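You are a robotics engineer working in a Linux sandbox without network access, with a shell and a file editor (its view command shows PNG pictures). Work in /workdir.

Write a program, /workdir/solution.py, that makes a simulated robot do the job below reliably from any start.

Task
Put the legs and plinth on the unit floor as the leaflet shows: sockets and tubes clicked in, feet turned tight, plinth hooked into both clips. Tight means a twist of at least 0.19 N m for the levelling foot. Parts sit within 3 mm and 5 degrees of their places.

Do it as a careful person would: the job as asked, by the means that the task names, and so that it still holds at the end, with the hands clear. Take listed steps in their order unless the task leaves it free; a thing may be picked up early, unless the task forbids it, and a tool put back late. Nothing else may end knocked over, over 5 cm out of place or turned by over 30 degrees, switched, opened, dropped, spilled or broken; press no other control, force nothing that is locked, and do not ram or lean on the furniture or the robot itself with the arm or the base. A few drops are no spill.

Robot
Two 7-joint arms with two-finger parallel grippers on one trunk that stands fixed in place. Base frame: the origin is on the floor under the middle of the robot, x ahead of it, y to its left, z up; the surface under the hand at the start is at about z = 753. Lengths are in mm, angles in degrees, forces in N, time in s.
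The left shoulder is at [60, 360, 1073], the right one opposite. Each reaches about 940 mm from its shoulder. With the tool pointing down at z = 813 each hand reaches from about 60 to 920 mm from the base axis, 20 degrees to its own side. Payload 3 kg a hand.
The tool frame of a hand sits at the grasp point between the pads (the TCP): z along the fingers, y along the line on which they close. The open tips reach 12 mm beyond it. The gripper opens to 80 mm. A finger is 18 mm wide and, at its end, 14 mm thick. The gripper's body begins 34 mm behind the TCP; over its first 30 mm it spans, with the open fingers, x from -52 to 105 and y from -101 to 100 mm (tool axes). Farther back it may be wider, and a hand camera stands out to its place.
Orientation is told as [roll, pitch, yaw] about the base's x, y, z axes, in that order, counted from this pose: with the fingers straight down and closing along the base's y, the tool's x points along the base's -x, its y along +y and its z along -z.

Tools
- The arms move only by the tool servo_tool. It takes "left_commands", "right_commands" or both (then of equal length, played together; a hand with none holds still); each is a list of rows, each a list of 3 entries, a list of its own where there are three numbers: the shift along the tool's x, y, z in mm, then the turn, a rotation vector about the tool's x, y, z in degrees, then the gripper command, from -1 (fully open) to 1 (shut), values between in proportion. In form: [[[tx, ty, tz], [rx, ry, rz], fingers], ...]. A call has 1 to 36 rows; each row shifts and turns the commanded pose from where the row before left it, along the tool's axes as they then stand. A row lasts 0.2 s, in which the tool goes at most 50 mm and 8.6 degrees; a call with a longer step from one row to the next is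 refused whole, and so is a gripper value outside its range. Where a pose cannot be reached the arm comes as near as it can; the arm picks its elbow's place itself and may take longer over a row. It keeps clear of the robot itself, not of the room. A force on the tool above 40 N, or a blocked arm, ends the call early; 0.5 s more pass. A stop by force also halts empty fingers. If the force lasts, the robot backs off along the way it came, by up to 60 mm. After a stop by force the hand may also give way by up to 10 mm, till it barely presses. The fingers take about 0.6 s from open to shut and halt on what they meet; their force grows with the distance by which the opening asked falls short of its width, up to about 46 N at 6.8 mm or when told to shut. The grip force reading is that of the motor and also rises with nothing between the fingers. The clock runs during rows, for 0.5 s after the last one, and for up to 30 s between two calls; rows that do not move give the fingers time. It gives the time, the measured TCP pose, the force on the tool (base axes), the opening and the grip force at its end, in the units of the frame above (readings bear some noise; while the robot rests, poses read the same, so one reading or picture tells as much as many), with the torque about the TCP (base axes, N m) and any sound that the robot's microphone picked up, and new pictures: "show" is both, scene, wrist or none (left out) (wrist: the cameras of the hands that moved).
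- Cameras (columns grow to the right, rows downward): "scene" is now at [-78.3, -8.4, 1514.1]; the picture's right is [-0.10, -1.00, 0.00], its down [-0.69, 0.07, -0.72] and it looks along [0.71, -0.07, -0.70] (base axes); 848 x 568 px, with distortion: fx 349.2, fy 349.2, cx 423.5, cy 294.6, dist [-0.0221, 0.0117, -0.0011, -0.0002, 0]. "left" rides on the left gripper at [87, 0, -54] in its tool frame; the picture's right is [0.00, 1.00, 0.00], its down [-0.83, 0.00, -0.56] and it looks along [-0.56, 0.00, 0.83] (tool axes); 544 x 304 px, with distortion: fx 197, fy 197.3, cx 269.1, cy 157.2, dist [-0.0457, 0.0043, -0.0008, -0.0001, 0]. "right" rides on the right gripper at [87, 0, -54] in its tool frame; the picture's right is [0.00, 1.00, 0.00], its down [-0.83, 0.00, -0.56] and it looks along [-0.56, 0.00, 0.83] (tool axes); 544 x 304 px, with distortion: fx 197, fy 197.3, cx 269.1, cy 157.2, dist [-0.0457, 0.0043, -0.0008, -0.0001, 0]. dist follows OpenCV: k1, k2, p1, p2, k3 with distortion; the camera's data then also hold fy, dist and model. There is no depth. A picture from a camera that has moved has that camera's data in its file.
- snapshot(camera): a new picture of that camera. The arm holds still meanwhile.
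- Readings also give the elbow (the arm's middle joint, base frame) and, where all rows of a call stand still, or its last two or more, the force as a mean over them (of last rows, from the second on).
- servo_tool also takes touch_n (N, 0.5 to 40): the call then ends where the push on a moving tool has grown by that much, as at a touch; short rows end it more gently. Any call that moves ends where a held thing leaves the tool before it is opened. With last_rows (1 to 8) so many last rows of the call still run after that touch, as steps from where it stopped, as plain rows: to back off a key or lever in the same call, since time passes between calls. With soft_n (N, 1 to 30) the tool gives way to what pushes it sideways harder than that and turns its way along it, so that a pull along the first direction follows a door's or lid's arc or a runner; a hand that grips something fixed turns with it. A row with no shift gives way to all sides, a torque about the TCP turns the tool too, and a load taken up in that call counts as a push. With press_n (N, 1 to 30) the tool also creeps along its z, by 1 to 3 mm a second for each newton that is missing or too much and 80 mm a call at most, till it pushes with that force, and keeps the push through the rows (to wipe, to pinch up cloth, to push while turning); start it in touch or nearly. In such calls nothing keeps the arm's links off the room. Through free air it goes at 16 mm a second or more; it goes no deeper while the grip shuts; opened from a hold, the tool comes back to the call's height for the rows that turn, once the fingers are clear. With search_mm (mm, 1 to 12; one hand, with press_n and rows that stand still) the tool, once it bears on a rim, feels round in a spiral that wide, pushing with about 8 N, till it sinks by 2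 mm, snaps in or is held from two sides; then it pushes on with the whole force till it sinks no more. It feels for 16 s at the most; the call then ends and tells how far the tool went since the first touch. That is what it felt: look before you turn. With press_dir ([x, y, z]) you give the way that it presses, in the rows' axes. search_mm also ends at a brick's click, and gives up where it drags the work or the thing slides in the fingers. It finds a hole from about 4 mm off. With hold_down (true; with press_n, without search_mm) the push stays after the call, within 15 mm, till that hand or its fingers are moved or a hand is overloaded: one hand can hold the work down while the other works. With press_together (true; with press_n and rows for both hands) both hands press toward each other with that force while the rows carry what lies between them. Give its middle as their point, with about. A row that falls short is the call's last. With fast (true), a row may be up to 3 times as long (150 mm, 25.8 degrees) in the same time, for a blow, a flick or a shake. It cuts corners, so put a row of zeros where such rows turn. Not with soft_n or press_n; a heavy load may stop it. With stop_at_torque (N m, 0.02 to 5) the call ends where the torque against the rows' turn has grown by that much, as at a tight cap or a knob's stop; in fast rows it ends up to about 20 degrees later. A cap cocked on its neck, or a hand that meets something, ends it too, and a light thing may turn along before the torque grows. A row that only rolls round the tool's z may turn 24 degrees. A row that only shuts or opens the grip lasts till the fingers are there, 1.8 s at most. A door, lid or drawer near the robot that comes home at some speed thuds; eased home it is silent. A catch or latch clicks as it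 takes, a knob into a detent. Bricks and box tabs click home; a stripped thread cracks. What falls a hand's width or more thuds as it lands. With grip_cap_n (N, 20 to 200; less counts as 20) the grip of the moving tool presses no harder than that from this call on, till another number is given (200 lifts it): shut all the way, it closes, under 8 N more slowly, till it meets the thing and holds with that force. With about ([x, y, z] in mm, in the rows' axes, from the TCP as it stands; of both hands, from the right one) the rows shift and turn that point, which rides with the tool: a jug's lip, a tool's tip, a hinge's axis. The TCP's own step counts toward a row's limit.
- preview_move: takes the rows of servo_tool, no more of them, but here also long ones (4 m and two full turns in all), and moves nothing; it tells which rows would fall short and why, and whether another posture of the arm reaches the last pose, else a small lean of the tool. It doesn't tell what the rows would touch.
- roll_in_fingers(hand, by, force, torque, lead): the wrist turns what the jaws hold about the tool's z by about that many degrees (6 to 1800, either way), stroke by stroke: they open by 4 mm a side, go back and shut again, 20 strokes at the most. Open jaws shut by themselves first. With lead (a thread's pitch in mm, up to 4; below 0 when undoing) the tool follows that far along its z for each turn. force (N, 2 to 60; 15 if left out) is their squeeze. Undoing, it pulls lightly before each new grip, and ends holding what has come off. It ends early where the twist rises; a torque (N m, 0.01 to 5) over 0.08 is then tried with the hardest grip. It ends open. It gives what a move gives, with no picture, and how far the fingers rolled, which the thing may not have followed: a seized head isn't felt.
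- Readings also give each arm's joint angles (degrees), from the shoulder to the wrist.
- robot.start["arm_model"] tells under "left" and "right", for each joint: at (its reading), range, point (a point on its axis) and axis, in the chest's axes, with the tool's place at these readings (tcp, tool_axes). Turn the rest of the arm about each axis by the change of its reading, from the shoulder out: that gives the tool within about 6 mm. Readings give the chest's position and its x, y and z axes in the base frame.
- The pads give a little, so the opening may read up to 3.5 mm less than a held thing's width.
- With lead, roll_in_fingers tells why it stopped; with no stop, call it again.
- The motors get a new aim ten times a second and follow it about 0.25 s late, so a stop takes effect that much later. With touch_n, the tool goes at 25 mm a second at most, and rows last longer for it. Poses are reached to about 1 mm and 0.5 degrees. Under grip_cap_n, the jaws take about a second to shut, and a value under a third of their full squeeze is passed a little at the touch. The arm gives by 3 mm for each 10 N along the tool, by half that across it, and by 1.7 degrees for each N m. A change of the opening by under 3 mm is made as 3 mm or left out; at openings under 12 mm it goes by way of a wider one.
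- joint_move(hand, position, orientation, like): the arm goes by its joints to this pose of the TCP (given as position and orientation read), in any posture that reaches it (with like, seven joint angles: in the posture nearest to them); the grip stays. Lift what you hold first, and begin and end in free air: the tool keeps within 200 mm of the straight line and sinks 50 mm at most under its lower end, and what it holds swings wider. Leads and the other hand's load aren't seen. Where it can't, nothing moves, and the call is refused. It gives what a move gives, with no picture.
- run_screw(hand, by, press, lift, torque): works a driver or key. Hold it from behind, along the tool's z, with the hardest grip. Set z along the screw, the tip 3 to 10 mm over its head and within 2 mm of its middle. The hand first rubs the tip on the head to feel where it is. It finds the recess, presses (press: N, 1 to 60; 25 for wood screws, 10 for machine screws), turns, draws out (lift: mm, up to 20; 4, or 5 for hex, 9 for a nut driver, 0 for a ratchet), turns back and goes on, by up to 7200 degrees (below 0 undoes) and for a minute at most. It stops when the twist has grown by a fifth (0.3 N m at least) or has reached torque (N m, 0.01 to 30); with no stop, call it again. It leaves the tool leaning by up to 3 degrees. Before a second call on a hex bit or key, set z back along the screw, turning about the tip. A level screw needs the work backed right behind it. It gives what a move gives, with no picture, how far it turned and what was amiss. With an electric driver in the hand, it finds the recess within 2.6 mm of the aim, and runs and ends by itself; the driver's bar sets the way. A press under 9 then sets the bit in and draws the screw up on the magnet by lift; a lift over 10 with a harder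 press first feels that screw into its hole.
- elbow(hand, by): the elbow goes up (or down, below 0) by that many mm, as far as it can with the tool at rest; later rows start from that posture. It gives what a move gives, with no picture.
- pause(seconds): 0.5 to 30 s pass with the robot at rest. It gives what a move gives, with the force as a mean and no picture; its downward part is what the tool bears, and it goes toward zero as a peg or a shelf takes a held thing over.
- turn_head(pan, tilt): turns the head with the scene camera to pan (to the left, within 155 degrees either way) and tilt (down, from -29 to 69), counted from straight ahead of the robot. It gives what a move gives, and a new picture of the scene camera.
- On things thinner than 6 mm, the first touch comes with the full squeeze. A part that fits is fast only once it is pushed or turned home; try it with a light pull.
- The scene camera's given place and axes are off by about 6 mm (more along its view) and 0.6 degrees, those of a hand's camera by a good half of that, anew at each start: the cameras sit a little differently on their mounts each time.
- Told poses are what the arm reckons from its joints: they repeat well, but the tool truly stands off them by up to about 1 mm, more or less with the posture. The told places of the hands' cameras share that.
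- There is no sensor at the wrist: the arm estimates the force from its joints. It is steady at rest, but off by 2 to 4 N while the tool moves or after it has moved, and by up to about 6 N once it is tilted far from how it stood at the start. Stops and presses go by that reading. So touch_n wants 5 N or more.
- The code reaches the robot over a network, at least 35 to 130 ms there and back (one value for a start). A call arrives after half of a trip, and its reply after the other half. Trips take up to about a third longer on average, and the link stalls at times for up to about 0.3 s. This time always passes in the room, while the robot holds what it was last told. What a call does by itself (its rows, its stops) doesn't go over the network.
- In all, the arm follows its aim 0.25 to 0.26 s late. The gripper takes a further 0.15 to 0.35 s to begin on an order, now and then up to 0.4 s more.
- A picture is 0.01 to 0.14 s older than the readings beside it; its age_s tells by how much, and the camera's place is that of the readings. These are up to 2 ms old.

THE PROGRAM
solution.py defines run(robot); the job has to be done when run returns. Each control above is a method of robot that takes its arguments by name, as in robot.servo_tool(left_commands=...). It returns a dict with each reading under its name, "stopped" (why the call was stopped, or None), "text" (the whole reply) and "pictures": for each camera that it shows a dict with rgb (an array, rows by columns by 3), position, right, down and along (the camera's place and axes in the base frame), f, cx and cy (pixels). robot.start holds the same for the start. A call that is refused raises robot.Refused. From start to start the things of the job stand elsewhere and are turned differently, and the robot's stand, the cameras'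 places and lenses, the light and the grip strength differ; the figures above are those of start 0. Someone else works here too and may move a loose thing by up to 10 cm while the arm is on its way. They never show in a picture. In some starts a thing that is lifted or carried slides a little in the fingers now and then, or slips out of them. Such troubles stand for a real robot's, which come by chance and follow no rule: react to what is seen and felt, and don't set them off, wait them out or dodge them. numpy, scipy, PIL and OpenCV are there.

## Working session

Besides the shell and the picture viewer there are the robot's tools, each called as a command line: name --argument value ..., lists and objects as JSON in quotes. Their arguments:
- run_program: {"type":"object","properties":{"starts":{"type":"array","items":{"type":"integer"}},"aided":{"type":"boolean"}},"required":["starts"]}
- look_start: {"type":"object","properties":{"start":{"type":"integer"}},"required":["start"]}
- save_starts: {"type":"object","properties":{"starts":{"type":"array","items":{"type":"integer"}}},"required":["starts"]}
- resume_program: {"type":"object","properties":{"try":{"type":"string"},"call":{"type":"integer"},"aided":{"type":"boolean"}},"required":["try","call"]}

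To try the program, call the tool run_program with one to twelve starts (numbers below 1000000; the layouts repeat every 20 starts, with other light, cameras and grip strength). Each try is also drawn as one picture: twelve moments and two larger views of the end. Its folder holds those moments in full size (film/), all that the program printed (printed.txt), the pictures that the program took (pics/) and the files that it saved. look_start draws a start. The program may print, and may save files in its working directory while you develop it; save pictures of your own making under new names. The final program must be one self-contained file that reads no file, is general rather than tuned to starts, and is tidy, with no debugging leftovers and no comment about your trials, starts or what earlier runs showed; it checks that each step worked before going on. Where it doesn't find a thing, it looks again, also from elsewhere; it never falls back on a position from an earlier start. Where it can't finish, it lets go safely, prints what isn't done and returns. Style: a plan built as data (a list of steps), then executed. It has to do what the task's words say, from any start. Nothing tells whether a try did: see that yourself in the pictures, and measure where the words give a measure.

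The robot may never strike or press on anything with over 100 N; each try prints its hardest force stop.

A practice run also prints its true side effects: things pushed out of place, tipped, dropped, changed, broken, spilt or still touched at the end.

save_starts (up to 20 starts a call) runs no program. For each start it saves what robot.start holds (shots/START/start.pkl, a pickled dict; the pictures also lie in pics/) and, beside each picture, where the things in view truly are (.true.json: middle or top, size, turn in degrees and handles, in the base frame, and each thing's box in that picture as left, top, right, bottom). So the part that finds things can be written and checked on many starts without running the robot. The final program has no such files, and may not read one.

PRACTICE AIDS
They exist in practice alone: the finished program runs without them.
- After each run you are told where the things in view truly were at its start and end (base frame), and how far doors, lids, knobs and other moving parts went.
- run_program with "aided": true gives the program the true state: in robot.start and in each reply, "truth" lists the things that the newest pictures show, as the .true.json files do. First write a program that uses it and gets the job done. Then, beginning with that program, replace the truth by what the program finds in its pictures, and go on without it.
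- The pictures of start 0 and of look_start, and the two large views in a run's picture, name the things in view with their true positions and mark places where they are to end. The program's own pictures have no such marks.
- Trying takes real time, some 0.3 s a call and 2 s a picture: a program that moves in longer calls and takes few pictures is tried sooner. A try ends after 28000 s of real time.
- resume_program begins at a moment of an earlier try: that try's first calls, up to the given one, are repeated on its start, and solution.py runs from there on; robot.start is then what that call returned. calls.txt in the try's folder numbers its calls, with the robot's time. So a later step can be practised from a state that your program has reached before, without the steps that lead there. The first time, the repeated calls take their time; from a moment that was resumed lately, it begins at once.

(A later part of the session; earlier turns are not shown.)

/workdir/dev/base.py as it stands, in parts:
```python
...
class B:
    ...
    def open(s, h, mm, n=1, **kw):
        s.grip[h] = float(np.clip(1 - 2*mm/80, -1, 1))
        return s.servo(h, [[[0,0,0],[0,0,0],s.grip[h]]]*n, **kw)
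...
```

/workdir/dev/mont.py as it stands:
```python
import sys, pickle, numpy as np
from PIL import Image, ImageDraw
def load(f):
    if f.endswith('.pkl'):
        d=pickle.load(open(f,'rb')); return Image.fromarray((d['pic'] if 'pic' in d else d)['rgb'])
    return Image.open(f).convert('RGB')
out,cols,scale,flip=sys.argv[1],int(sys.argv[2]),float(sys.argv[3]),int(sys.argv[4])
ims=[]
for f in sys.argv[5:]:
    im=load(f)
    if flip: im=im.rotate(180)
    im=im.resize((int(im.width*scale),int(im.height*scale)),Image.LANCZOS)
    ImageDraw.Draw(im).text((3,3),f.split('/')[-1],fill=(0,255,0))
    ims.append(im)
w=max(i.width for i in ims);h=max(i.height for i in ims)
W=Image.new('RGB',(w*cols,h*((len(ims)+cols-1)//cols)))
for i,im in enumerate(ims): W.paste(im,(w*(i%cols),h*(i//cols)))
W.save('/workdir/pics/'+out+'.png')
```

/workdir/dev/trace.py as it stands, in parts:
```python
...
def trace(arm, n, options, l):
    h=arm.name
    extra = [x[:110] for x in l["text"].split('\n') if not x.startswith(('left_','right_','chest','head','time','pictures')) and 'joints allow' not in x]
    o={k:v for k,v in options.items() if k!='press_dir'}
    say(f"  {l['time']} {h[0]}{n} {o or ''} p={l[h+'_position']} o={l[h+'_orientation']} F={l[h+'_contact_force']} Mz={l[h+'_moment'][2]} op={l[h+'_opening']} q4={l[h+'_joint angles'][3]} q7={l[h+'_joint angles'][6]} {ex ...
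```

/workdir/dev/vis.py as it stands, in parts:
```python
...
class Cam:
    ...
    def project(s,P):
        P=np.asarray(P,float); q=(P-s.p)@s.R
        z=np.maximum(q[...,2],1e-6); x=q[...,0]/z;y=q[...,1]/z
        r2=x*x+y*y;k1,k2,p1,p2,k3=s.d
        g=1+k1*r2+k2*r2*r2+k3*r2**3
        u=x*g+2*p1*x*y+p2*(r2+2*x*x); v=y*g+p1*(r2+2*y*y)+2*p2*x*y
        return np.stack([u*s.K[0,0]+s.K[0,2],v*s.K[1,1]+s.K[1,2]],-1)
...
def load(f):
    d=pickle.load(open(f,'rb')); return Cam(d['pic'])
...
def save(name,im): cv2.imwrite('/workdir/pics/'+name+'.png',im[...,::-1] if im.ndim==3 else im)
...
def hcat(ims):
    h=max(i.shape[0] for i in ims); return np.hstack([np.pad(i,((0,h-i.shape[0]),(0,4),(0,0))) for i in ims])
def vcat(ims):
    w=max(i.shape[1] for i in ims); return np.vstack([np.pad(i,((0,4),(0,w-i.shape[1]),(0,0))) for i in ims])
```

```bash
cd /workdir; ls -la --time-style=full-iso runs/012_start*/log.txt runs/012_start*/film.png; grep -n "PICK\|TRUE\|heard\|stopped" runs/012_start0/log.txt | cut -c1-230 | sed -n 1,200p
```

```text
-rw-r--r-- 1 agent agent 1706121 1970-01-01 00:00:00.000000000 +0000 runs/012_start0/film.png
-rw-r--r-- 1 agent agent   46757 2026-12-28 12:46:09.182170554 +0000 runs/012_start0/log.txt
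-rw-r--r-- 1 agent agent 1170663 1970-01-01 00:00:00.000000000 +0000 runs/012_start1/film.png
-rw-r--r-- 1 agent agent    1117 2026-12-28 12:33:48.618930910 +0000 runs/012_start1/log.txt
-rw-r--r-- 1 agent agent 1516263 1970-01-01 00:00:00.000000000 +0000 runs/012_start3/film.png
-rw-r--r-- 1 agent agent   16706 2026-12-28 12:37:17.542058939 +0000 runs/012_start3/log.txt
-rw-r--r-- 1 agent agent 1596243 1970-01-01 00:00:00.000000000 +0000 runs/012_start4/film.png
-rw-r--r-- 1 agent agent   15382 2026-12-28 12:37:37.201236234 +0000 runs/012_start4/log.txt
2:PICK s0
5:TRUE s0_pre ([600.0, 202.0, 765.0], -90.0, 0) tcp [600.2 202.1 811.2]
9:TRUE s0_up ([600.0, 202.0, 801.0], -90.0, 0) tcp [599.8 202.  819.7]
11:TRUE s0_over ([794.0, -157.0, 788.0], -120.0, 1) tcp [ 793.2 -157.6  806.7]
15:  27.6 r3 {'press_n': 30,'search_mm': 4} p=[791.3,-159.2,784.6] o=[1.1,-11.0,15.6] F=[-4.4,0.1,0.8] Mz=0.12 op=40.0 q4=81.0 q7=2.5 ['the right tool went since the first touch: [-0.7,-0.9,-8.2]','heard: snap','stopped in row 3 (
18:TRUE s0_done ([792.0, -158.0, 766.0], -120.0, 1) tcp [ 791.7 -157.3  816.3]
20:PICK s1
23:TRUE s1_pre ([685.0, 202.0, 765.0], -90.0, 0) tcp [684.6 202.  811.3]
27:TRUE s1_up ([685.0, 202.0, 801.0], -90.0, 1) tcp [685.3 202.4 819.6]
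29:TRUE s1_over ([619.0, -159.0, 791.0], -119.0, 0) tcp [ 619.3 -159.1  809.1]
32:  54.8 l3 {'press_n': 30,'search_mm': 4} p=[620.8,-158.5,783.9] o=[0.0,-9.5,-42.7] F=[0.0,0.0,-0.3] Mz=0.08 op=40.0 q4=77.3 q7=6.0 ['the left tool went since the first touch: [-0.1,-0.2,-8.4]','heard: snap','stopped in row 3 (l
35:TRUE s1_done ([620.0, -158.0, 765.0], -118.0, 1) tcp [ 620.1 -158.5  815.2]
36:PICK s2
39:TRUE s2_pre ([770.0, 202.0, 765.0], -90.0, 0) tcp [769.8 201.6 812. ]
43:TRUE s2_up ([770.0, 202.0, 801.0], -90.0, 1) tcp [770.1 202.  820.1]
45:TRUE s2_over ([620.0, 37.0, 791.0], -107.0, 0) tcp [619.6  37.2 809.4]
50:  76.0 l3 {'press_n': 30,'search_mm': 4} p=[619.8,38.0,783.8] o=[0.1,-9.8,-29.8] F=[-0.3,-0.2,1.3] Mz=0.06 op=40.0 q4=111.4 q7=6.5 ['the left tool went since the first touch: [-0.1,0.1,-8.7]','heard: snap','stopped in row 3 (le
53:TRUE s2_done ([620.0, 38.0, 765.0], -107.0, 0) tcp [619.8  38.2 815.5]
54:PICK s3
57:TRUE s3_pre ([855.0, 202.0, 765.0], -90.0, 0) tcp [854.7 201.8 811.8]
61:TRUE s3_up ([856.0, 202.0, 801.0], -90.0, 1) tcp [855.5 202.9 819.3]
63:TRUE s3_over ([791.0, 37.0, 791.0], -103.0, 1) tcp [790.9  37.7 809.9]
65:  92.9 l3 {'press_n': 30,'search_mm': 4} p=[792.8,38.0,784.5] o=[0.0,-15.4,-23.9] F=[-5.6,0.6,2.4] Mz=-0.02 op=40.0 q4=69.5 q7=2.8 ['the left tool went since the first touch: [0.3,-0.3,-7.6]','heard: snap','stopped in row 3 (le
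68:TRUE s3_done ([793.0, 38.0, 766.0], -101.0, 2) tcp [793.1  37.8 815.6]
70:PICK t0
73:TRUE t0_pre ([600.0, -300.0, 785.0], -90.0, 0) tcp [ 599.7 -299.9  846.6]
77:TRUE t0_up ([600.0, -300.0, 831.0], -90.0, 1) tcp [ 599.4 -300.1  854.9]
79:TRUE t0_over ([791.0, 39.0, 834.0], -68.0, 0) tcp [790.3  39.  858.1]
82:  133.7 r5 {'press_n': 30} p=[793.4,37.7,825.2] o=[0.3,-18.6,30.0] F=[-14.4,0.5,29.6] Mz=0.06 op=31.6 q4=59.5 q7=1.3 ['heard: snap']
85:TRUE t0_done ([793.0, 38.0, 801.0], -67.0, 1) tcp [793.7  33.3 846.7]
86:PICK t1
90:TRUE t1_pre ([685.0, -300.0, 785.0], -90.0, 0) tcp [ 685.2 -300.2  847.2]
94:TRUE t1_up ([686.0, -300.0, 831.0], -90.0, 0) tcp [ 684.9 -300.   854.5]
96:TRUE t1_over ([621.0, 39.0, 835.0], -61.0, 0) tcp [620.1  38.9 858.8]
99:  154.6 r3 {'press_n': 30,'search_mm': 4} p=[619.4,38.1,825.4] o=[-0.1,0.0,35.2] F=[-3.4,-2.1,0.5] Mz=0.08 op=31.9 q4=93.8 q7=6.1 ['the right tool went since the first touch: [-0.1,-0.1,-16.8]','heard: snap','stopped in row 3 (
102:TRUE t1_done ([620.0, 38.0, 801.0], -61.0, 0) tcp [620.   38.2 867.8]
103:PICK t2
106:TRUE t2_pre ([770.0, -300.0, 785.0], -90.0, 0) tcp [ 770.4 -299.5  846.9]
110:TRUE t2_up ([771.0, -300.0, 831.0], -90.0, 0) tcp [ 770.4 -300.   854.8]
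112:TRUE t2_over ([793.0, -158.0, 835.0], -80.0, 0) tcp [ 791.9 -157.7  858.8]
114:  175.8 r3 {'press_n': 30,'search_mm': 4} p=[790.1,-158.5,825.1] o=[-0.2,-10.9,16.1] F=[0.1,-1.7,0.8] Mz=0.02 op=31.9 q4=83.2 q7=2.1 ['the right tool went since the first touch: [-2.5,-0.2,-1.5]','heard: snap','stopped in row 
117:TRUE t2_done ([791.0, -158.0, 802.0], -79.0, 1) tcp [ 791.8 -158.3  867.6]
118:PICK t3
121:TRUE t3_pre ([855.0, -300.0, 785.0], -90.0, 0) tcp [ 855.4 -300.3  847. ]
125:TRUE t3_up ([855.0, -300.0, 830.0], -90.0, 0) tcp [ 854.9 -299.7  854.8]
127:TRUE t3_over ([621.0, -157.0, 833.0], -75.0, 1) tcp [ 620.7 -156.3  857.3]
129:  198.8 r3 {'press_n': 30,'search_mm': 4} p=[619.9,-159.7,825.7] o=[1.6,-10.9,20.4] F=[-4.0,2.8,-0.2] Mz=0.05 op=31.9 q4=125.0 q7=1.5 ['the right tool went since the first touch: [-0.2,-1.7,-1.3]','heard: snap','stopped in row
132:TRUE t3_done ([620.0, -159.0, 802.0], -74.0, 1) tcp [ 620.  -157.6  867.7]
134:TRUE clipFR ([699.0, -390.0, 766.0], -103.0, 0) tcp [ 699.4 -370.8  920.1]
135:PICK cFR
138:TRUE cFR_pre ([699.0, -390.0, 766.0], -103.0, 0) tcp [ 668.5 -386.8  805.1]
142:TRUE cFR_up ([698.0, -391.0, 807.0], -105.0, 0) tcp [ 669.  -386.7  813.7]
147:TRUE clipbFR ([711.0, -63.0, 766.0], -92.0, 0) tcp [682.7 -63.8 808.4]
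148:PICK ccFR
151:TRUE ccFR_pre ([711.0, -63.0, 766.0], -92.0, 0) tcp [698.1 -62.5 804.6]
155:TRUE ccFR_up ([710.0, -63.0, 806.0], -92.0, 1) tcp [698.6 -62.5 811.8]
157:TRUE clipoverFR ([802.0, -159.0, 860.0], -91.0, 0) tcp [ 790.8 -158.3  866.3]
159:  239.0 r3 {'press_n': 10,'search_mm': 4} p=[792.0,-158.5,814.4] o=[0.1,-0.8,16.6] F=[-3.8,0.4,0.5] Mz=0.03 op=39.1 q4=69.3 q7=3.6 ['the right tool went since the first touch: [-1.0,-0.2,0.0]','stopped in row 3 (right hand): i
162:TRUE clipdoneFR ([804.0, -159.0, 809.0], -91.0, 1) tcp [ 792.2 -157.7  866.4]
164:TRUE clipFL ([797.0, -378.0, 766.0], -102.0, 0) tcp [ 699.8 -370.   919.6]
165:PICK cFL
168:TRUE cFL_pre ([797.0, -378.0, 766.0], -102.0, 0) tcp [ 766.1 -375.7  805.2]
172:TRUE cFL_up ([795.0, -380.0, 806.0], -105.0, 0) tcp [ 766.1 -375.4  813.5]
177:TRUE clipbFL ([711.0, -62.0, 766.0], -93.0, 0) tcp [681.1 -63.9 809.1]
178:PICK ccFL
181:TRUE ccFL_pre ([711.0, -62.0, 766.0], -93.0, 0) tcp [699.  -61.5 806.4]
185:TRUE ccFL_up ([710.0, -61.0, 806.0], -93.0, 0) tcp [698.1 -60.8 815. ]
187:TRUE clipoverFL ([805.0, 38.0, 860.0], -90.0, 0) tcp [791.6  38.3 868.2]
189:  280.2 r3 {'press_n': 10,'search_mm': 4} p=[791.7,37.4,816.6] o=[0.3,-18.6,17.4] F=[-2.1,1.5,1.4] Mz=0.07 op=39.1 q4=59.5 q7=20.4 ['the right tool went since the first touch: [-1.0,-1.0,-0.1]','stopped in row 3 (right hand): 
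192:TRUE clipdoneFL ([804.0, 37.0, 808.0], -90.0, 0) tcp [792.2  36.7 868.6]
193:PICK f0
198:TRUE f0_pre ([600.0, 292.0, 769.0], -90.0, 0) tcp [599.6 291.9 822.8]
202:TRUE f0_up ([600.0, 292.0, 807.0], -91.0, 1) tcp [600.2 292.2 831. ]
204:TRUE f0_over ([791.0, -159.0, 879.0], -126.0, 0) tcp [ 791.2 -159.2  903.4]
211:TRUE f0_in ([791.0, -160.0, 848.0], -125.0, 1) tcp [ 790.5 -160.   871.5]
242:TRUE f0_a ([792.0, -158.0, 835.0], -75.0, 0) tcp [ 792.3 -157.7  860.1]
243:TRUE f0_a ([792.0, -158.0, 801.0], -79.0, 0) tcp [ 792.3 -157.7  860.1]
250:TRUE f0_b ([793.0, -158.0, 835.0], -118.0, 0) tcp [ 792.7 -157.5  852.1]
251:TRUE f0_b ([792.0, -158.0, 801.0], -80.0, 0) tcp [ 792.7 -157.5  852.1]
252:TRUE f0_b ([805.0, -158.0, 808.0], -93.0, 0) tcp [ 792.7 -157.5  852.1]
253:  402.5 r20 {'press_n': 25,'stop_at_torque': 0.3} p=[793.7,-157.5,852.1] o=[-0.3,-0.5,21.4] F=[-7.3,-2.6,3.1] Mz=0.13 op=53.9 q4=68.9 q7=-4.4 ['stopped in row 15 (right hand): the torque grew by the amount asked; the commanded
254:TRUE f0_b ([793.0, -157.0, 835.0], -146.0, 1) tcp [ 793.7 -157.5  852.1]
255:TRUE f0_b ([793.0, -158.0, 802.0], -99.0, 1) tcp [ 793.7 -157.5  852.1]
256:TRUE f0_b ([804.0, -162.0, 808.0], -112.0, 1) tcp [ 793.7 -157.5  852.1]
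260:PICK f3
263:TRUE f3_pre ([855.0, 292.0, 769.0], -90.0, 0) tcp [855.2 292.1 822.6]
267:TRUE f3_up ([855.0, 292.0, 807.0], -90.0, 0) tcp [854.6 291.9 831.2]
269:TRUE f3_over ([793.0, 37.0, 878.0], -109.0, 1) tcp [792.4  37.4 901.4]
275:TRUE f3_in ([792.0, 39.0, 848.0], -107.0, 1) tcp [791.3  40.2 870.9]
307:TRUE f3_a ([792.0, 38.0, 835.0], -57.0, 0) tcp [792.6  38.1 859.5]
308:TRUE f3_a ([792.0, 38.0, 801.0], -67.0, 0) tcp [792.6  38.1 859.5]
314:  520.9 l20 {'press_n': 25,'stop_at_torque': 0.3} p=[792.9,37.7,850.8] o=[-0.4,-0.8,-78.7] F=[-1.1,-0.8,3.2] Mz=-0.03 op=54.6 q4=42.4 q7=-52.6 ['stopped in row 20 (left hand): the torque grew by the amount asked; the commanded
315:TRUE f3_b ([793.0, 38.0, 835.0], -99.0, 0) tcp [792.9  37.7 850.8]
316:TRUE f3_b ([792.0, 38.0, 801.0], -68.0, 0) tcp [792.9  37.7 850.8]
317:TRUE f3_b ([805.0, 37.0, 808.0], -92.0, 0) tcp [792.9  37.7 850.8]
320:PICK f2
323:TRUE f2_pre ([770.0, 292.0, 769.0], -90.0, 0) tcp [770.1 292.1 823.5]
327:TRUE f2_up ([770.0, 292.0, 807.0], -90.0, 0) tcp [770.  292.  831.3]
329:TRUE f2_over ([619.0, 38.0, 879.0], -114.0, 0) tcp [619.1  38.2 902.9]
334:TRUE f2_in ([620.0, 37.0, 848.0], -114.0, 1) tcp [619.5  37.2 871.2]
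363:TRUE f2_a ([620.0, 38.0, 835.0], -64.0, 0) tcp [620.1  38.  859.1]
364:TRUE f2_a ([620.0, 38.0, 801.0], -61.0, 0) tcp [620.1  38.  859.1]
370:  628.4 l20 {'press_n': 25,'stop_at_torque': 0.3} p=[620.7,37.6,852.9] o=[-0.3,-0.3,-78.6] F=[-4.0,-0.4,0.6] Mz=-0.04 op=54.6 q4=104.8 q7=-39.5 ['stopped in row 17 (left hand): the torque grew by the amount asked; the commande
371:TRUE f2_b ([620.0, 38.0, 835.0], -100.0, 0) tcp [620.7  37.6 852.9]
372:TRUE f2_b ([620.0, 38.0, 801.0], -61.0, 0) tcp [620.7  37.6 852.9]
373:TRUE f2_b ([804.0, 38.0, 808.0], -92.0, 0) tcp [620.7  37.6 852.9]
376:PICK f1
379:TRUE f1_pre ([685.0, 292.0, 769.0], -90.0, 0) tcp [685.4 291.9 822.8]
383:TRUE f1_up ([686.0, 292.0, 808.0], -90.0, 0) tcp [685.1 291.7 831.3]
385:TRUE f1_over ([621.0, -159.0, 880.0], -127.0, 0) tcp [ 620.6 -158.2  903.2]
391:TRUE f1_in ([622.0, -157.0, 848.0], -125.0, 1) tcp [ 621.9 -155.9  870.5]
419:TRUE f1_a ([620.0, -158.0, 835.0], -75.0, 0) tcp [ 620.6 -158.4  859.2]
420:TRUE f1_a ([620.0, -158.0, 801.0], -73.0, 0) tcp [ 620.6 -158.4  859.2]
427:TRUE f1_b ([620.0, -158.0, 835.0], -118.0, 0) tcp [ 620.6 -158.5  850.8]
428:TRUE f1_b ([620.0, -158.0, 801.0], -74.0, 0) tcp [ 620.6 -158.5  850.8]
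429:TRUE f1_b ([804.0, -162.0, 808.0], -112.0, 1) tcp [ 620.6 -158.5  850.8]
430:  741.8 l20 {'press_n': 25,'stop_at_torque': 0.3} p=[620.9,-158.4,850.7] o=[-0.1,-0.6,-116.4] F=[-4.5,0.8,2.2] Mz=-0.05 op=54.6 q4=66.6 q7=-65.5 ['stopped in row 10 (left hand): the torque grew by the amount asked; the command
431:TRUE f1_b ([621.0, -158.0, 835.0], -135.0, 0) tcp [ 620.9 -158.4  850.7]
432:TRUE f1_b ([620.0, -158.0, 801.0], -83.0, 0) tcp [ 620.9 -158.4  850.7]
433:TRUE f1_b ([804.0, -162.0, 808.0], -112.0, 1) tcp [ 620.9 -158.4  850.7]
438:PICK board
442:TRUE board_pre ([725.0, -451.0, 807.0], -180.0, 0) tcp [ 655.4 -459.5  877.7]
446:TRUE board_up ([724.0, -451.0, 843.0], 180.0, 1) tcp [ 654.2 -459.5  885.8]
450:TRUE b_over ([843.0, -59.0, 825.0], -90.0, 0) tcp [ 851.3 -129.8  866.1]
451:  769.6 r6 {'touch_n': 6} p=[850.9,-130.0,848.4] o=[0.1,-30.4,89.9] F=[-3.4,-0.6,-1.2] Mz=-0.12 op=16.1 q4=38.8 q7=-88.8 ['stopped in row 6 (right hand): the force on the tool changed by as much as was asked; the commanded pos
452:TRUE b_in ([842.0, -59.0, 807.0], -90.0, 0) tcp [ 850.9 -130.   848.4]
454:TRUE b_in2 ([843.0, -59.0, 807.0], -90.0, 0) tcp [ 851.2 -129.9  848.3]
457:TRUE b_done ([843.0, -59.0, 807.0], -90.0, 0) tcp [ 849.9 -129.3  886.5]
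```

View /workdir/runs/012_start0/film.png

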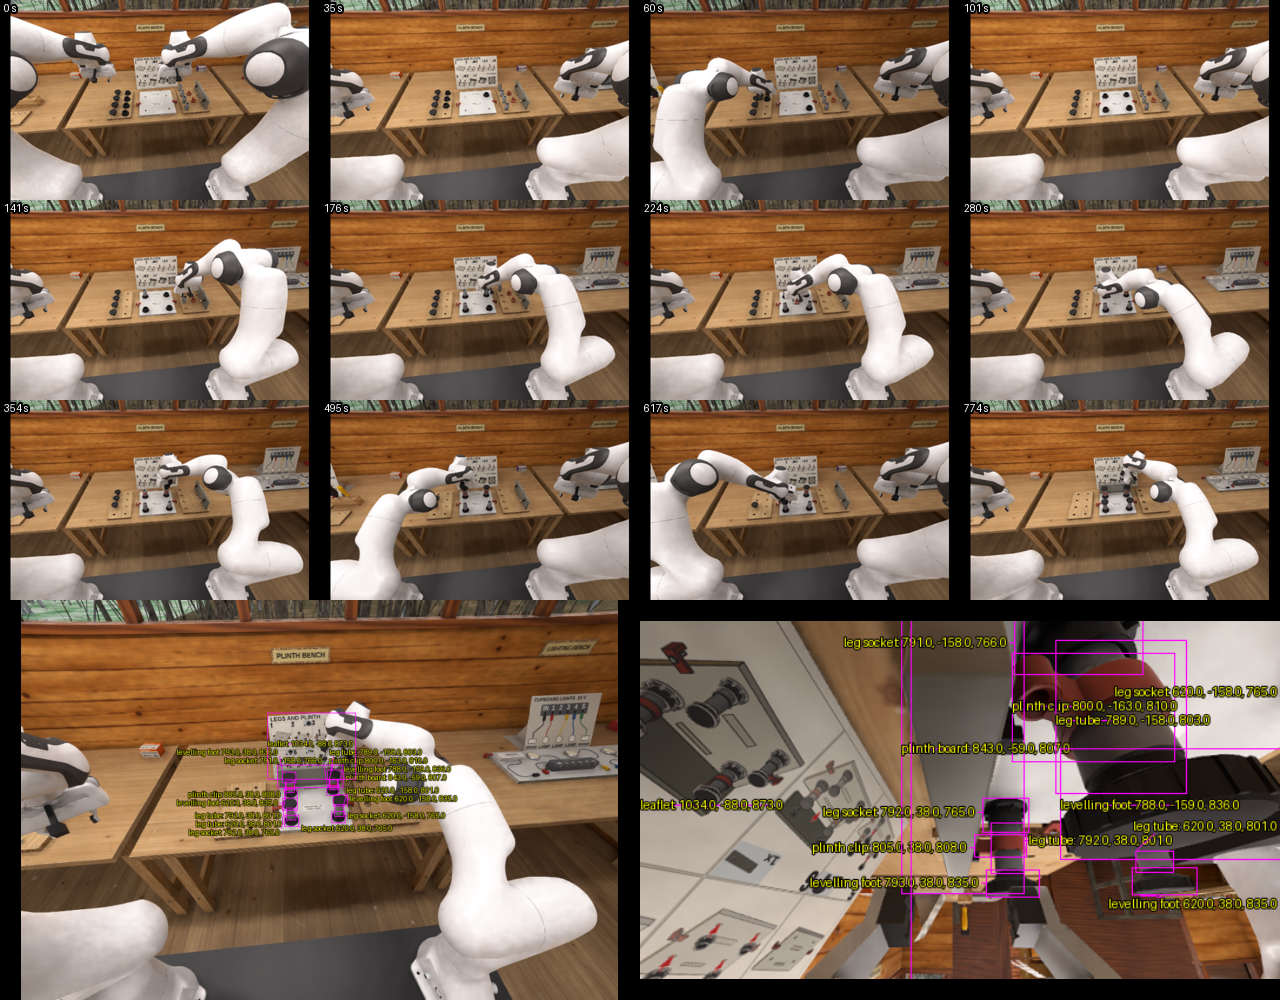

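```bash
cd /workdir; cat runs/012_start1/log.txt | cut -c1-260; echo; tail -22 runs/012_start3/log.txt | cut -c1-260; echo; tail -12 runs/012_start4/log.txt | cut -c1-260; cat runs/011_start2/log.txt | tail -8 | cut -c1-260; cd runs/012_start1; python3 ../../dev/mont.py m1 2 1.2 1 s0_up.pkl trouble_right.pkl ../012_start3/trouble_right.pkl ../012_start4/trouble_right.pkl
```

```text
  3.0 l12  p=[419.5,600.0,1020.3] o=[0.0,-0.2,33.7] F=[0.4,0.8,0.1] Mz=-0.03 op=80.0 q4=144.4 q7=5.3 
PICK s0
  4.2 r1  p=[529.5,-148.5,986.0] o=[0.0,0.0,0.0] F=[-0.2,0.5,0.6] Mz=0.17 op=56.0 q4=131.3 q7=24.3 
  7.6 r14  p=[599.5,201.7,811.1] o=[-0.1,-10.1,46.2] F=[1.2,-0.3,0.5] Mz=0.15 op=56.0 q4=73.5 q7=7.5 
  8.6 r2  p=[599.9,202.0,811.5] o=[-0.1,-10.0,46.2] F=[0.1,0.0,0.8] Mz=0.07 op=56.0 q4=73.2 q7=7.4 
TRUE s0_pre ([600.0, 202.0, 765.0], -90.0, 0) tcp [599.9 202.  811.5]
  9.7 r2  p=[599.4,202.1,783.4] o=[0.3,-9.7,46.1] F=[-0.3,-0.9,0.9] Mz=0.25 op=56.0 q4=71.4 q7=7.2 
  11.4 r1  p=[599.5,202.0,783.3] o=[0.3,-9.7,46.1] F=[-0.2,-0.6,0.9] Mz=0.24 op=40.0 q4=71.4 q7=7.2 
  12.4 r2  p=[600.1,202.1,820.0] o=[-0.1,-10.0,46.2] F=[-1.2,-1.1,0.7] Mz=0.11 op=40.0 q4=73.7 q7=7.3 
TRUE s0_up ([601.0, 202.0, 802.0], -90.0, 0) tcp [600.1 202.1 820. ]
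  15.7 r13  p=[791.9,-159.3,810.5] o=[0.4,-10.1,15.1] F=[-0.8,-0.9,1.9] Mz=0.26 op=0.0 q4=81.2 q7=3.2 ['stopped in row 13 (right hand): the held thing left the tool; the commanded pose is now the measured one']
TROUBLE the part has slipped out of the right hand

  212.4 r1  p=[700.3,-369.4,920.4] o=[-0.3,0.2,-0.9] F=[0.0,-1.5,-0.7] Mz=0.08 op=24.0 q4=105.9 q7=0.1 
  216.6 r18  p=[587.5,-393.6,804.9] o=[0.2,-14.9,-90.0] F=[0.4,-1.0,-0.5] Mz=0.17 op=24.0 q4=130.7 q7=105.1 
  217.6 r2  p=[587.5,-394.8,805.9] o=[-0.3,-14.7,-89.9] F=[0.5,-1.1,-0.7] Mz=0.08 op=24.0 q4=130.5 q7=104.5 
TRUE cFR_pre ([618.0, -391.0, 766.0], -75.0, 0) tcp [ 587.5 -394.8  805.9]
  218.6 r2  p=[586.7,-394.2,773.2] o=[0.2,-15.3,-90.0] F=[0.6,0.5,-0.5] Mz=0.05 op=24.0 q4=129.6 q7=106.1 
  219.7 r1  p=[586.7,-394.3,773.4] o=[0.3,-15.3,-90.1] F=[0.7,0.4,-0.5] Mz=0.04 op=5.5 q4=129.7 q7=106.1 
  220.7 r2  p=[587.8,-394.8,813.1] o=[-0.3,-14.8,-89.9] F=[1.3,0.0,0.8] Mz=-0.04 op=5.5 q4=130.6 q7=104.1 
TRUE cFR_up ([617.0, -393.0, 806.0], -78.0, 1) tcp [ 587.8 -394.8  813.1]
  224.1 r14  p=[682.1,-54.9,798.5] o=[0.5,-15.1,-105.1] F=[0.7,-0.8,-0.8] Mz=0.06 op=5.5 q4=78.3 q7=118.1 
  225.3 r3  p=[682.0,-55.1,774.2] o=[-0.2,-14.7,-104.9] F=[0.1,-0.4,0.2] Mz=0.02 op=5.5 q4=77.1 q7=118.0 
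  226.4 r1  p=[682.0,-55.1,774.2] o=[-0.2,-14.7,-104.9] F=[0.2,-0.4,0.3] Mz=0.02 op=23.5 q4=77.1 q7=118.0 
  227.4 r2  p=[682.4,-54.8,809.0] o=[-0.1,-15.2,-104.9] F=[0.8,-0.1,-0.3] Mz=-0.18 op=23.5 q4=78.0 q7=118.2 
TRUE clipbFR ([711.0, -61.0, 766.0], -93.0, 0) tcp [682.4 -54.8 809. ]
PICK ccFR
  228.6 r1  p=[682.4,-54.9,808.9] o=[-0.1,-15.2,-104.9] F=[0.9,-0.2,-0.5] Mz=-0.18 op=55.4 q4=78.0 q7=118.2 
  233.4 r21  p=[698.0,-60.8,803.3] o=[-0.1,0.0,14.7] F=[0.6,-1.8,-0.3] Mz=0.05 op=55.4 q4=87.3 q7=-2.0 
  234.4 r2  p=[699.2,-60.0,804.2] o=[-0.1,0.0,15.2] F=[0.2,-1.4,0.2] Mz=-0.02 op=55.4 q4=86.9 q7=-2.3 
  235.3 r2  p=[697.9,-61.0,804.2] o=[-0.1,0.0,15.2] F=[0.1,-0.4,0.3] Mz=0.01 op=55.4 q4=87.4 q7=-2.4 
  236.3 r2  p=[698.1,-60.2,804.7] o=[0.4,-0.2,14.7] F=[0.6,-0.4,-0.2] Mz=-0.03 op=55.4 q4=87.5 q7=-2.2 
TRUE ccFR_pre ([711.0, -61.0, 766.0], -93.0, 0) tcp [698.1 -60.2 804.7]
  237.4 r2  p=[697.3,-59.7,770.5] o=[0.0,0.8,15.3] F=[0.2,-1.4,-1.0] Mz=0.07 op=55.4 q4=85.2 q7=-2.5 ['stops so far: 1,the hardest at 40 N','stopped in row 2 (right hand): the force on the tool passed its limit at 40 N (the readings are from after the']
TROUBLE the right arm was stopped on its way: stopped in row 2 (right hand): the force on the tool passed its limit at 40 N (the readings are from after the stop); the commanded pose is now the measured one

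TRUE clipFR ([628.0, -374.0, 766.0], -121.0, 0) tcp [ 701.  -370.1  920.2]
PICK cFR
  238.7 r1  p=[701.0,-370.0,920.3] o=[-0.2,0.3,-0.8] F=[-2.1,1.1,0.0] Mz=0.03 op=23.9 q4=105.7 q7=-0.1 
  242.9 r18  p=[598.0,-367.2,804.4] o=[0.3,-15.0,-90.2] F=[-1.3,0.9,-0.4] Mz=0.18 op=23.9 q4=128.3 q7=107.2 
  243.9 r2  p=[599.1,-367.3,805.6] o=[-0.2,-15.0,-90.1] F=[-1.0,1.1,-0.5] Mz=0.14 op=23.9 q4=127.8 q7=106.7 
TRUE cFR_pre ([628.0, -374.0, 766.0], -121.0, 0) tcp [ 599.1 -367.3  805.6]
  245.1 r2  p=[598.6,-366.9,774.1] o=[0.0,-14.9,-89.6] F=[-1.4,-0.1,-0.8] Mz=0.12 op=23.9 q4=127.0 q7=105.9 
  246.3 r1  p=[598.8,-367.0,774.0] o=[-0.1,-14.9,-89.6] F=[-1.4,-0.2,-0.8] Mz=0.11 op=5.9 q4=127.0 q7=105.9 
  247.3 r2  p=[598.7,-368.1,813.4] o=[0.0,-14.9,-90.1] F=[0.3,1.1,-3.8] Mz=0.03 op=5.9 q4=128.4 q7=105.5 
TRUE cFR_up ([626.0, -378.0, 806.0], -126.0, 0) tcp [ 598.7 -368.1  813.4]
  250.7 r13  p=[684.3,-68.6,809.3] o=[0.1,-14.7,-59.1] F=[0.0,-1.1,-1.9] Mz=0.05 op=5.9 q4=93.6 q7=97.9 ['stops so far: 1,the hardest at 40 N','stopped in row 13 (right hand): the force on the tool passed its limit at 40 N (the readings are from after th']
TROUBLE the right arm was stopped on its way: stopped in row 13 (right hand): the force on the tool passed its limit at 40 N (the readings are from after the stop); the commanded pose is now the measured one
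  72.5 l9  p=[855.1,202.4,812.0] o=[-0.1,-15.3,-11.1] F=[0.3,0.1,-0.1] Mz=0.04 op=56.2 q4=66.7 q7=2.0 
TRUE s3_pre ([855.0, 202.0, 765.0], -90.0, 0) tcp [855.1 202.4 812. ]
  73.6 l2  p=[854.5,201.6,783.2] o=[-0.1,-14.8,-11.1] F=[0.8,0.3,0.4] Mz=-0.04 op=56.2 q4=64.3 q7=2.0 
  75.3 l1  p=[854.5,202.1,783.3] o=[-0.1,-14.8,-11.1] F=[0.6,0.1,0.5] Mz=0.02 op=40.3 q4=64.3 q7=2.0 
  76.4 l2  p=[855.4,202.0,819.9] o=[-0.1,-14.8,-11.1] F=[0.4,0.3,1.3] Mz=-0.14 op=40.3 q4=66.4 q7=2.0 
TRUE s3_up ([856.0, 202.0, 802.0], -90.0, 0) tcp [855.4 202.  819.9]
  79.2 l7  p=[791.7,38.2,809.4] o=[0.3,-15.1,-24.0] F=[0.5,0.9,1.3] Mz=-0.02 op=0.0 q4=71.2 q7=3.7 ['stopped in row 7 (left hand): the held thing left the tool; the commanded pose is now the measured one']
TROUBLE the part has slipped out of the left hand
```

View /workdir/pics/m1.png

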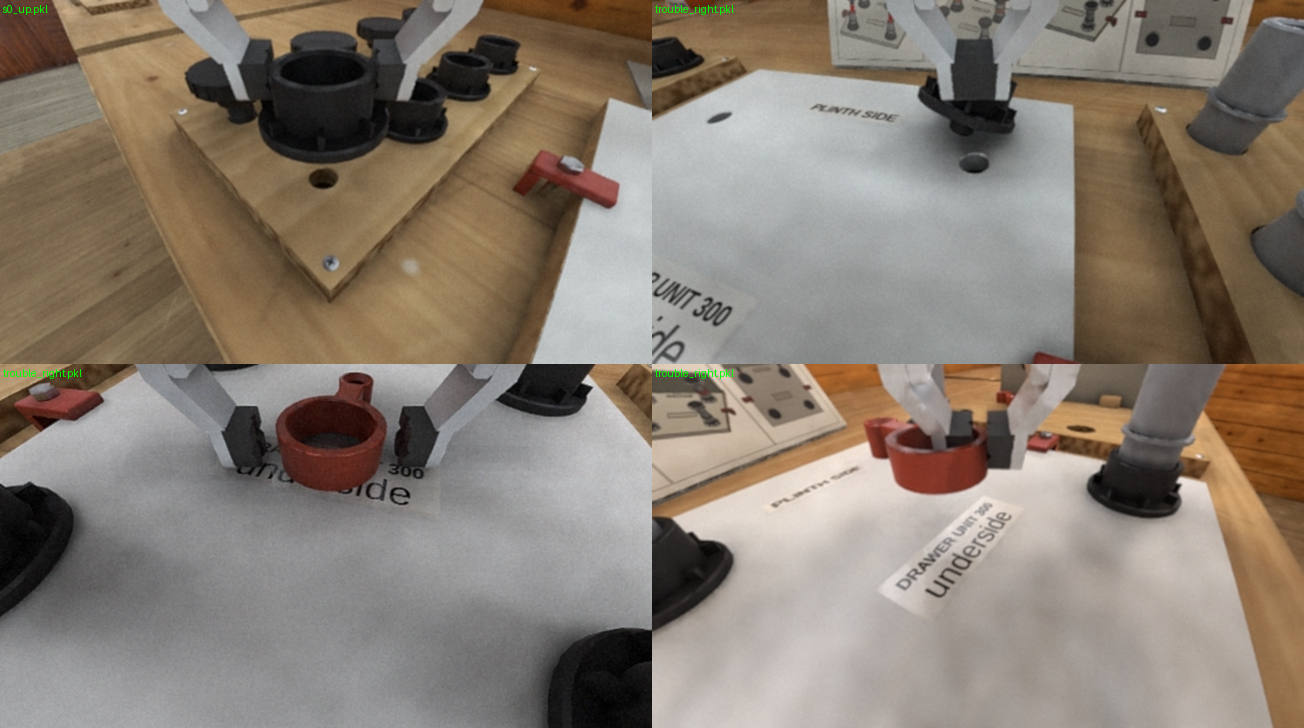

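```bash
cd /workdir/dev; cat > t.py <<'E'
from vis import *
import glob
ims=[]
for i in range(20):
    s=pickle.load(open(f'../shots/{i}/start.pkl','rb'))
    c=Cam(s['pictures']['scene'])
    L=[]
    for f in glob.glob(f'../shots/{i}/pics/*.true.json'):
        d=json.load(open(f)); d=d if isinstance(d,list) else d.get('things',d)
        L+=[(t['centre'],t['yaw']) for t in d if 'leaflet' in t['name']]
    print(i,L[:1],s['left_position'],s['right_position'],s['head pan, tilt'],np.round(c.p))
    uv=c.project([760,-60,800]).astype(int)
    im=c.rgb[max(uv[1]-135,0):uv[1]+75,uv[0]-190:uv[0]+190].copy(); cv2.putText(im,str(i),(3,15),0,.5,(0,255,0),2); ims.append(im)
save('m1',vcat([hcat(ims[k:k+4]) for k in range(0,20,4)]))
E
python3 t.py
```

```text
0 [] [632.2, 300.2, 1059.0] [589.0, -168.7, 1062.4] [-5.6, 44.3] [ -78.   -8. 1514.]
1 [] [597.2, 252.7, 1057.8] [529.5, -148.6, 986.0] [-3.3, 43.2] [ -77.   -5. 1516.]
2 [] [491.7, 241.3, 1053.8] [644.6, -145.9, 1073.7] [-6.0, 44.1] [ -78.   -9. 1514.]
3 [] [527.1, 254.0, 1039.4] [487.9, -178.8, 1066.5] [-7.9, 44.7] [ -79.  -12. 1513.]
4 [] [534.2, 247.9, 987.4] [658.1, -235.3, 995.8] [-3.7, 42.5] [ -77.   -6. 1517.]
5 [] [541.5, 337.2, 1055.2] [483.8, -189.7, 1081.3] [-6.1, 43.3] [ -78.   -9. 1516.]
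6 [] [542.7, 251.5, 1042.5] [498.4, -144.5, 1016.3] [-3.6, 42.3] [ -76.   -5. 1517.]
7 [] [615.3, 307.2, 1085.0] [589.2, -220.4, 1027.8] [-3.0, 43.8] [ -78.   -4. 1515.]
8 [([1039.0, -74.0, 873.0], -83.0)] [603.4, 260.7, 1040.0] [653.4, -221.2, 999.6] [-5.7, 43.6] [ -78.   -9. 1515.]
9 [] [477.7, 275.7, 1083.9] [609.5, -166.0, 1094.0] [-3.1, 42.5] [ -77.   -5. 1517.]
10 [] [583.8, 280.4, 987.3] [496.0, -213.3, 1023.7] [-4.5, 34.9] [ -71.   -7. 1529.]
11 [] [463.0, 226.7, 1004.0] [541.1, -121.7, 1006.8] [-3.8, 42.8] [ -77.   -6. 1516.]
12 [] [563.3, 358.2, 1030.3] [640.5, -262.0, 1035.6] [-5.9, 43.8] [ -78.   -9. 1515.]
13 [] [578.9, 275.6, 997.6] [553.9, -171.4, 1046.8] [-4.9, 42.8] [ -77.   -7. 1516.]
14 [] [592.5, 321.8, 998.2] [584.8, -197.0, 1014.8] [-4.3, 43.8] [ -78.   -6. 1515.]
15 [] [549.1, 331.6, 1034.5] [531.0, -175.6, 1087.7] [-7.4, 45.3] [ -80.  -11. 1513.]
16 [] [489.5, 302.7, 993.2] [488.1, -193.0, 1073.6] [-8.2, 45.5] [ -80.  -12. 1512.]
17 [] [511.2, 267.2, 1090.4] [665.5, -172.3, 1042.0] [-3.9, 43.8] [ -78.   -6. 1515.]
18 [] [481.5, 320.8, 1064.2] [636.3, -145.5, 1091.9] [-8.2, 45.2] [ -80.  -12. 1513.]
19 [] [547.7, 224.6, 1050.1] [638.3, -153.9, 1074.8] [-5.8, 45.0] [ -79.   -9. 1513.]
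```

View /workdir/pics/m1.png

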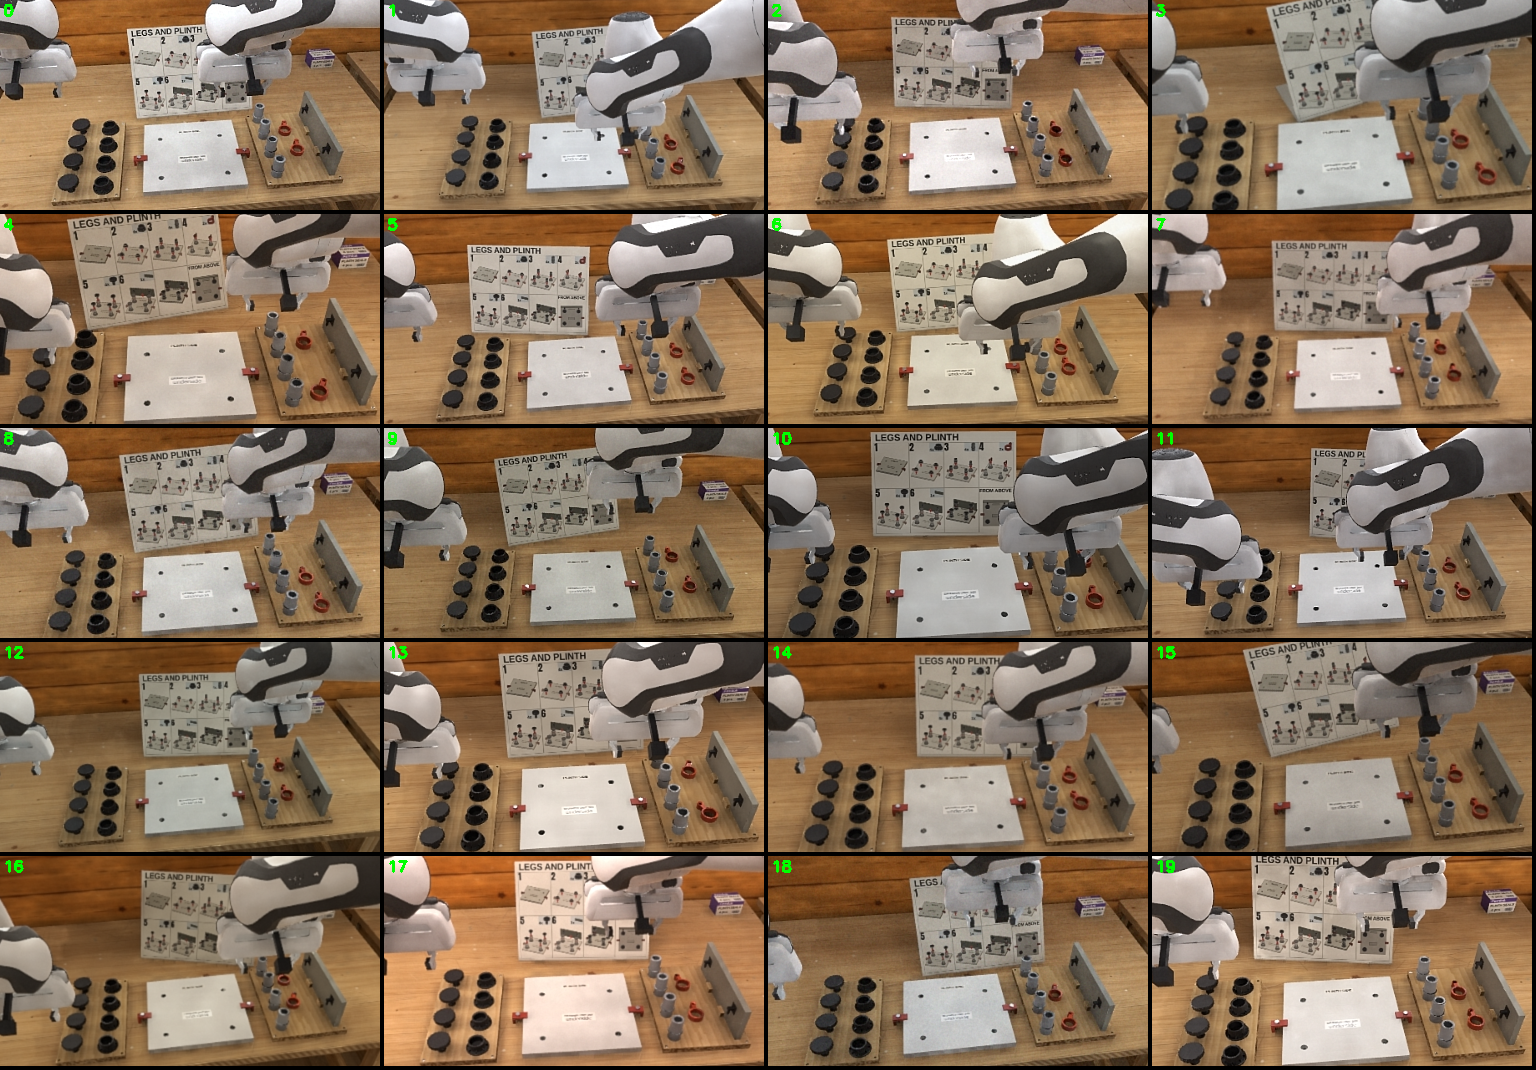

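```bash
cd /workdir; sed -n '203,218p;238,258p;308,314p' runs/012_start0/log.txt | cut -c1-200 | sed 's/ q4=[-0-9.]*//'; cd runs/012_start0; python3 ../../dev/mont.py m1 3 0.95 1 t0_over.pkl clipoverFR.pkl clipdoneFR.pkl f0_over.pkl f3_b.pkl f1_b.pkl board_pre.pkl board_up.pkl b_over.pkl b_done.pkl t2_pre.pkl cFR_pre.pkl
```

```text
  296.4 r15  p=[791.2,-159.2,903.4] o=[-0.3,-22.1,15.4] F=[-2.2,-0.6,0.5] Mz=0.11 op=53.3 q7=8.9 
TRUE f0_over ([791.0, -159.0, 879.0], -126.0, 0) tcp [ 791.2 -159.2  903.4]
  297.5 r2  p=[791.8,-157.3,890.6] o=[0.4,-21.8,15.2] F=[-1.6,-1.5,-0.1] Mz=0.19 op=53.3 q7=8.6 
  298.5 r2  p=[792.6,-158.0,890.5] o=[-0.3,-22.1,15.9] F=[-3.3,-1.0,0.3] Mz=0.14 op=53.3 q7=8.5 
  299.5 r2  p=[791.4,-157.9,891.7] o=[-0.3,-22.1,15.4] F=[-3.0,-0.5,-0.2] Mz=0.17 op=53.3 q7=9.2 
  300.6 r2  p=[792.5,-157.8,890.3] o=[0.4,-21.8,15.2] F=[-3.4,0.0,-0.9] Mz=0.13 op=53.3 q7=8.5 
  318.9 r3 {'press_n': 8,'search_mm': 4} p=[790.5,-160.1,871.6] o=[0.5,-22.3,16.8] F=[-3.9,-0.7,8.6] Mz=0.06 op=53.3 q7=6.4 ['the right tool went since the first touch: [-2.2,-1.5,0.5]']
  320.4 r1  p=[790.5,-160.0,871.5] o=[0.5,-22.3,16.8] F=[-3.4,-1.3,0.2] Mz=0.08 op=72.2 q7=6.4 
TRUE f0_in ([791.0, -160.0, 848.0], -125.0, 1) tcp [ 790.5 -160.   871.5]
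  321.9 r4  p=[791.3,-159.1,865.6] o=[-0.1,0.5,15.3] F=[-3.2,-0.1,-1.3] Mz=0.07 op=72.2 q7=4.7 
  324.3 r9  p=[790.9,-158.4,865.9] o=[0.2,-0.4,-147.2] F=[-3.1,-0.3,0.7] Mz=0.02 op=72.2 q7=-181.3 
  325.3 r2  p=[792.3,-158.4,870.8] o=[-0.2,-0.1,-147.9] F=[-1.9,-1.7,-2.1] Mz=0.04 op=72.2 q7=-181.0 
  327.0 r1  p=[792.2,-158.3,870.8] o=[-0.2,-0.1,-147.9] F=[-2.5,-1.4,-2.3] Mz=0.03 op=53.6 q7=-181.0 
  331.0 r13 {'press_n': 12} p=[792.8,-158.1,868.1] o=[-0.4,-0.1,-68.0] F=[-6.9,-1.6,10.7] Mz=0.02 op=53.6 q7=80.5 
  332.6 r1  p=[792.6,-158.1,868.1] o=[-0.3,-0.1,-68.0] F=[-3.0,-0.1,-0.9] Mz=0.0 op=71.6 q7=80.5 
  335.8 r13  p=[792.6,-158.3,861.4] o=[-0.2,0.2,-147.1] F=[-1.5,-1.2,1.2] Mz=-0.05 op=71.6 q7=-182.5 
  375.7 r2  p=[792.4,-157.6,862.5] o=[-0.1,0.0,-148.0] F=[-2.9,-2.7,-0.1] Mz=0.04 op=72.2 q7=-182.6 
  376.9 r2  p=[792.6,-158.0,862.0] o=[0.2,-0.2,-147.7] F=[-3.3,0.3,0.1] Mz=0.01 op=72.2 q7=-182.8 
  378.8 r1  p=[792.5,-157.9,862.0] o=[0.2,-0.1,-147.7] F=[-3.3,0.1,0.0] Mz=0.0 op=53.3 q7=-182.8 
  382.8 r12 {'press_n': 12} p=[792.3,-157.7,860.1] o=[0.1,-0.2,-57.6] F=[-5.2,-1.4,9.7] Mz=0.14 op=53.3 q7=68.7 
TRUE f0_a ([792.0, -158.0, 835.0], -75.0, 0) tcp [ 792.3 -157.7  860.1]
TRUE f0_a ([792.0, -158.0, 801.0], -79.0, 0) tcp [ 792.3 -157.7  860.1]
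  384.6 r1  p=[792.3,-157.8,860.1] o=[0.1,-0.1,-57.6] F=[-2.9,0.0,-0.9] Mz=0.1 op=72.2 q7=68.8 
  386.7 r7  p=[791.8,-157.6,852.7] o=[0.1,0.2,92.7] F=[-1.8,-0.9,-0.3] Mz=0.08 op=72.2 q7=-70.5 
  388.4 r1  p=[791.7,-157.5,852.8] o=[0.1,0.2,92.6] F=[-2.2,-0.5,-0.1] Mz=0.09 op=53.9 q7=-70.4 
  390.0 r5 {'press_n': 25} p=[792.2,-157.4,852.7] o=[0.3,0.1,92.6] F=[-12.3,-4.0,24.6] Mz=0.1 op=53.9 q7=-70.6 
  390.8 r1 {'press_n': 25} p=[792.3,-157.4,852.6] o=[0.3,0.0,89.5] F=[-14.0,-5.0,26.0] Mz=0.1 op=53.9 q7=-67.8 
  396.2 r20 {'press_n': 25,'stop_at_torque': 0.3} p=[792.7,-157.5,852.1] o=[0.0,-0.1,49.9] F=[-14.4,-5.5,24.0] Mz=0.3 op=53.9 q7=-31.0 
TRUE f0_b ([793.0, -158.0, 835.0], -118.0, 0) tcp [ 792.7 -157.5  852.1]
TRUE f0_b ([792.0, -158.0, 801.0], -80.0, 0) tcp [ 792.7 -157.5  852.1]
TRUE f0_b ([805.0, -158.0, 808.0], -93.0, 0) tcp [ 792.7 -157.5  852.1]
  402.5 r20 {'press_n': 25,'stop_at_torque': 0.3} p=[793.7,-157.5,852.1] o=[-0.3,-0.5,21.4] F=[-7.3,-2.6,3.1] Mz=0.13 op=53.9 q7=-4.4 ['stopped in row 15 (right hand): the torque grew by the a
TRUE f0_b ([793.0, -157.0, 835.0], -146.0, 1) tcp [ 793.7 -157.5  852.1]
TRUE f0_b ([793.0, -158.0, 802.0], -99.0, 1) tcp [ 793.7 -157.5  852.1]
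TRUE f0_b ([804.0, -162.0, 808.0], -112.0, 1) tcp [ 793.7 -157.5  852.1]
  404.2 r1  p=[793.5,-157.5,852.0] o=[-0.4,-0.6,21.4] F=[-3.3,-1.4,-0.9] Mz=0.12 op=71.9 q7=-4.4 
  405.2 r2  p=[794.1,-157.0,883.9] o=[-0.4,-0.6,21.4] F=[-2.1,0.1,0.2] Mz=-0.07 op=71.9 q7=-4.4 
TRUE f3_a ([792.0, 38.0, 801.0], -67.0, 0) tcp [792.6  38.1 859.5]
  509.3 l1  p=[792.5,38.1,859.4] o=[-0.1,0.2,172.9] F=[-0.6,-1.1,-2.3] Mz=-0.11 op=72.2 q7=-156.8 
  511.4 l7  p=[791.8,38.1,850.8] o=[0.0,0.1,-36.6] F=[-1.3,0.2,-1.7] Mz=0.17 op=72.2 q7=-11.7 
  513.1 l1  p=[791.9,37.7,851.3] o=[-0.1,0.0,-36.9] F=[-1.0,0.1,-2.0] Mz=0.04 op=54.6 q7=-12.0 
  514.7 l5 {'press_n': 25} p=[792.6,37.8,851.2] o=[-0.2,-0.3,-36.9] F=[-10.2,5.1,25.2] Mz=0.03 op=54.6 q7=-12.1 
  515.5 l1 {'press_n': 25} p=[792.9,37.7,851.2] o=[-0.2,-0.3,-39.9] F=[-14.2,6.5,25.7] Mz=0.08 op=54.6 q7=-15.0 
  520.9 l20 {'press_n': 25,'stop_at_torque': 0.3} p=[792.9,37.7,850.8] o=[-0.4,-0.8,-78.7] F=[-1.1,-0.8,3.2] Mz=-0.03 op=54.6 q7=-52.6 ['stopped in row 20 (left hand): the torque grew by the a
```

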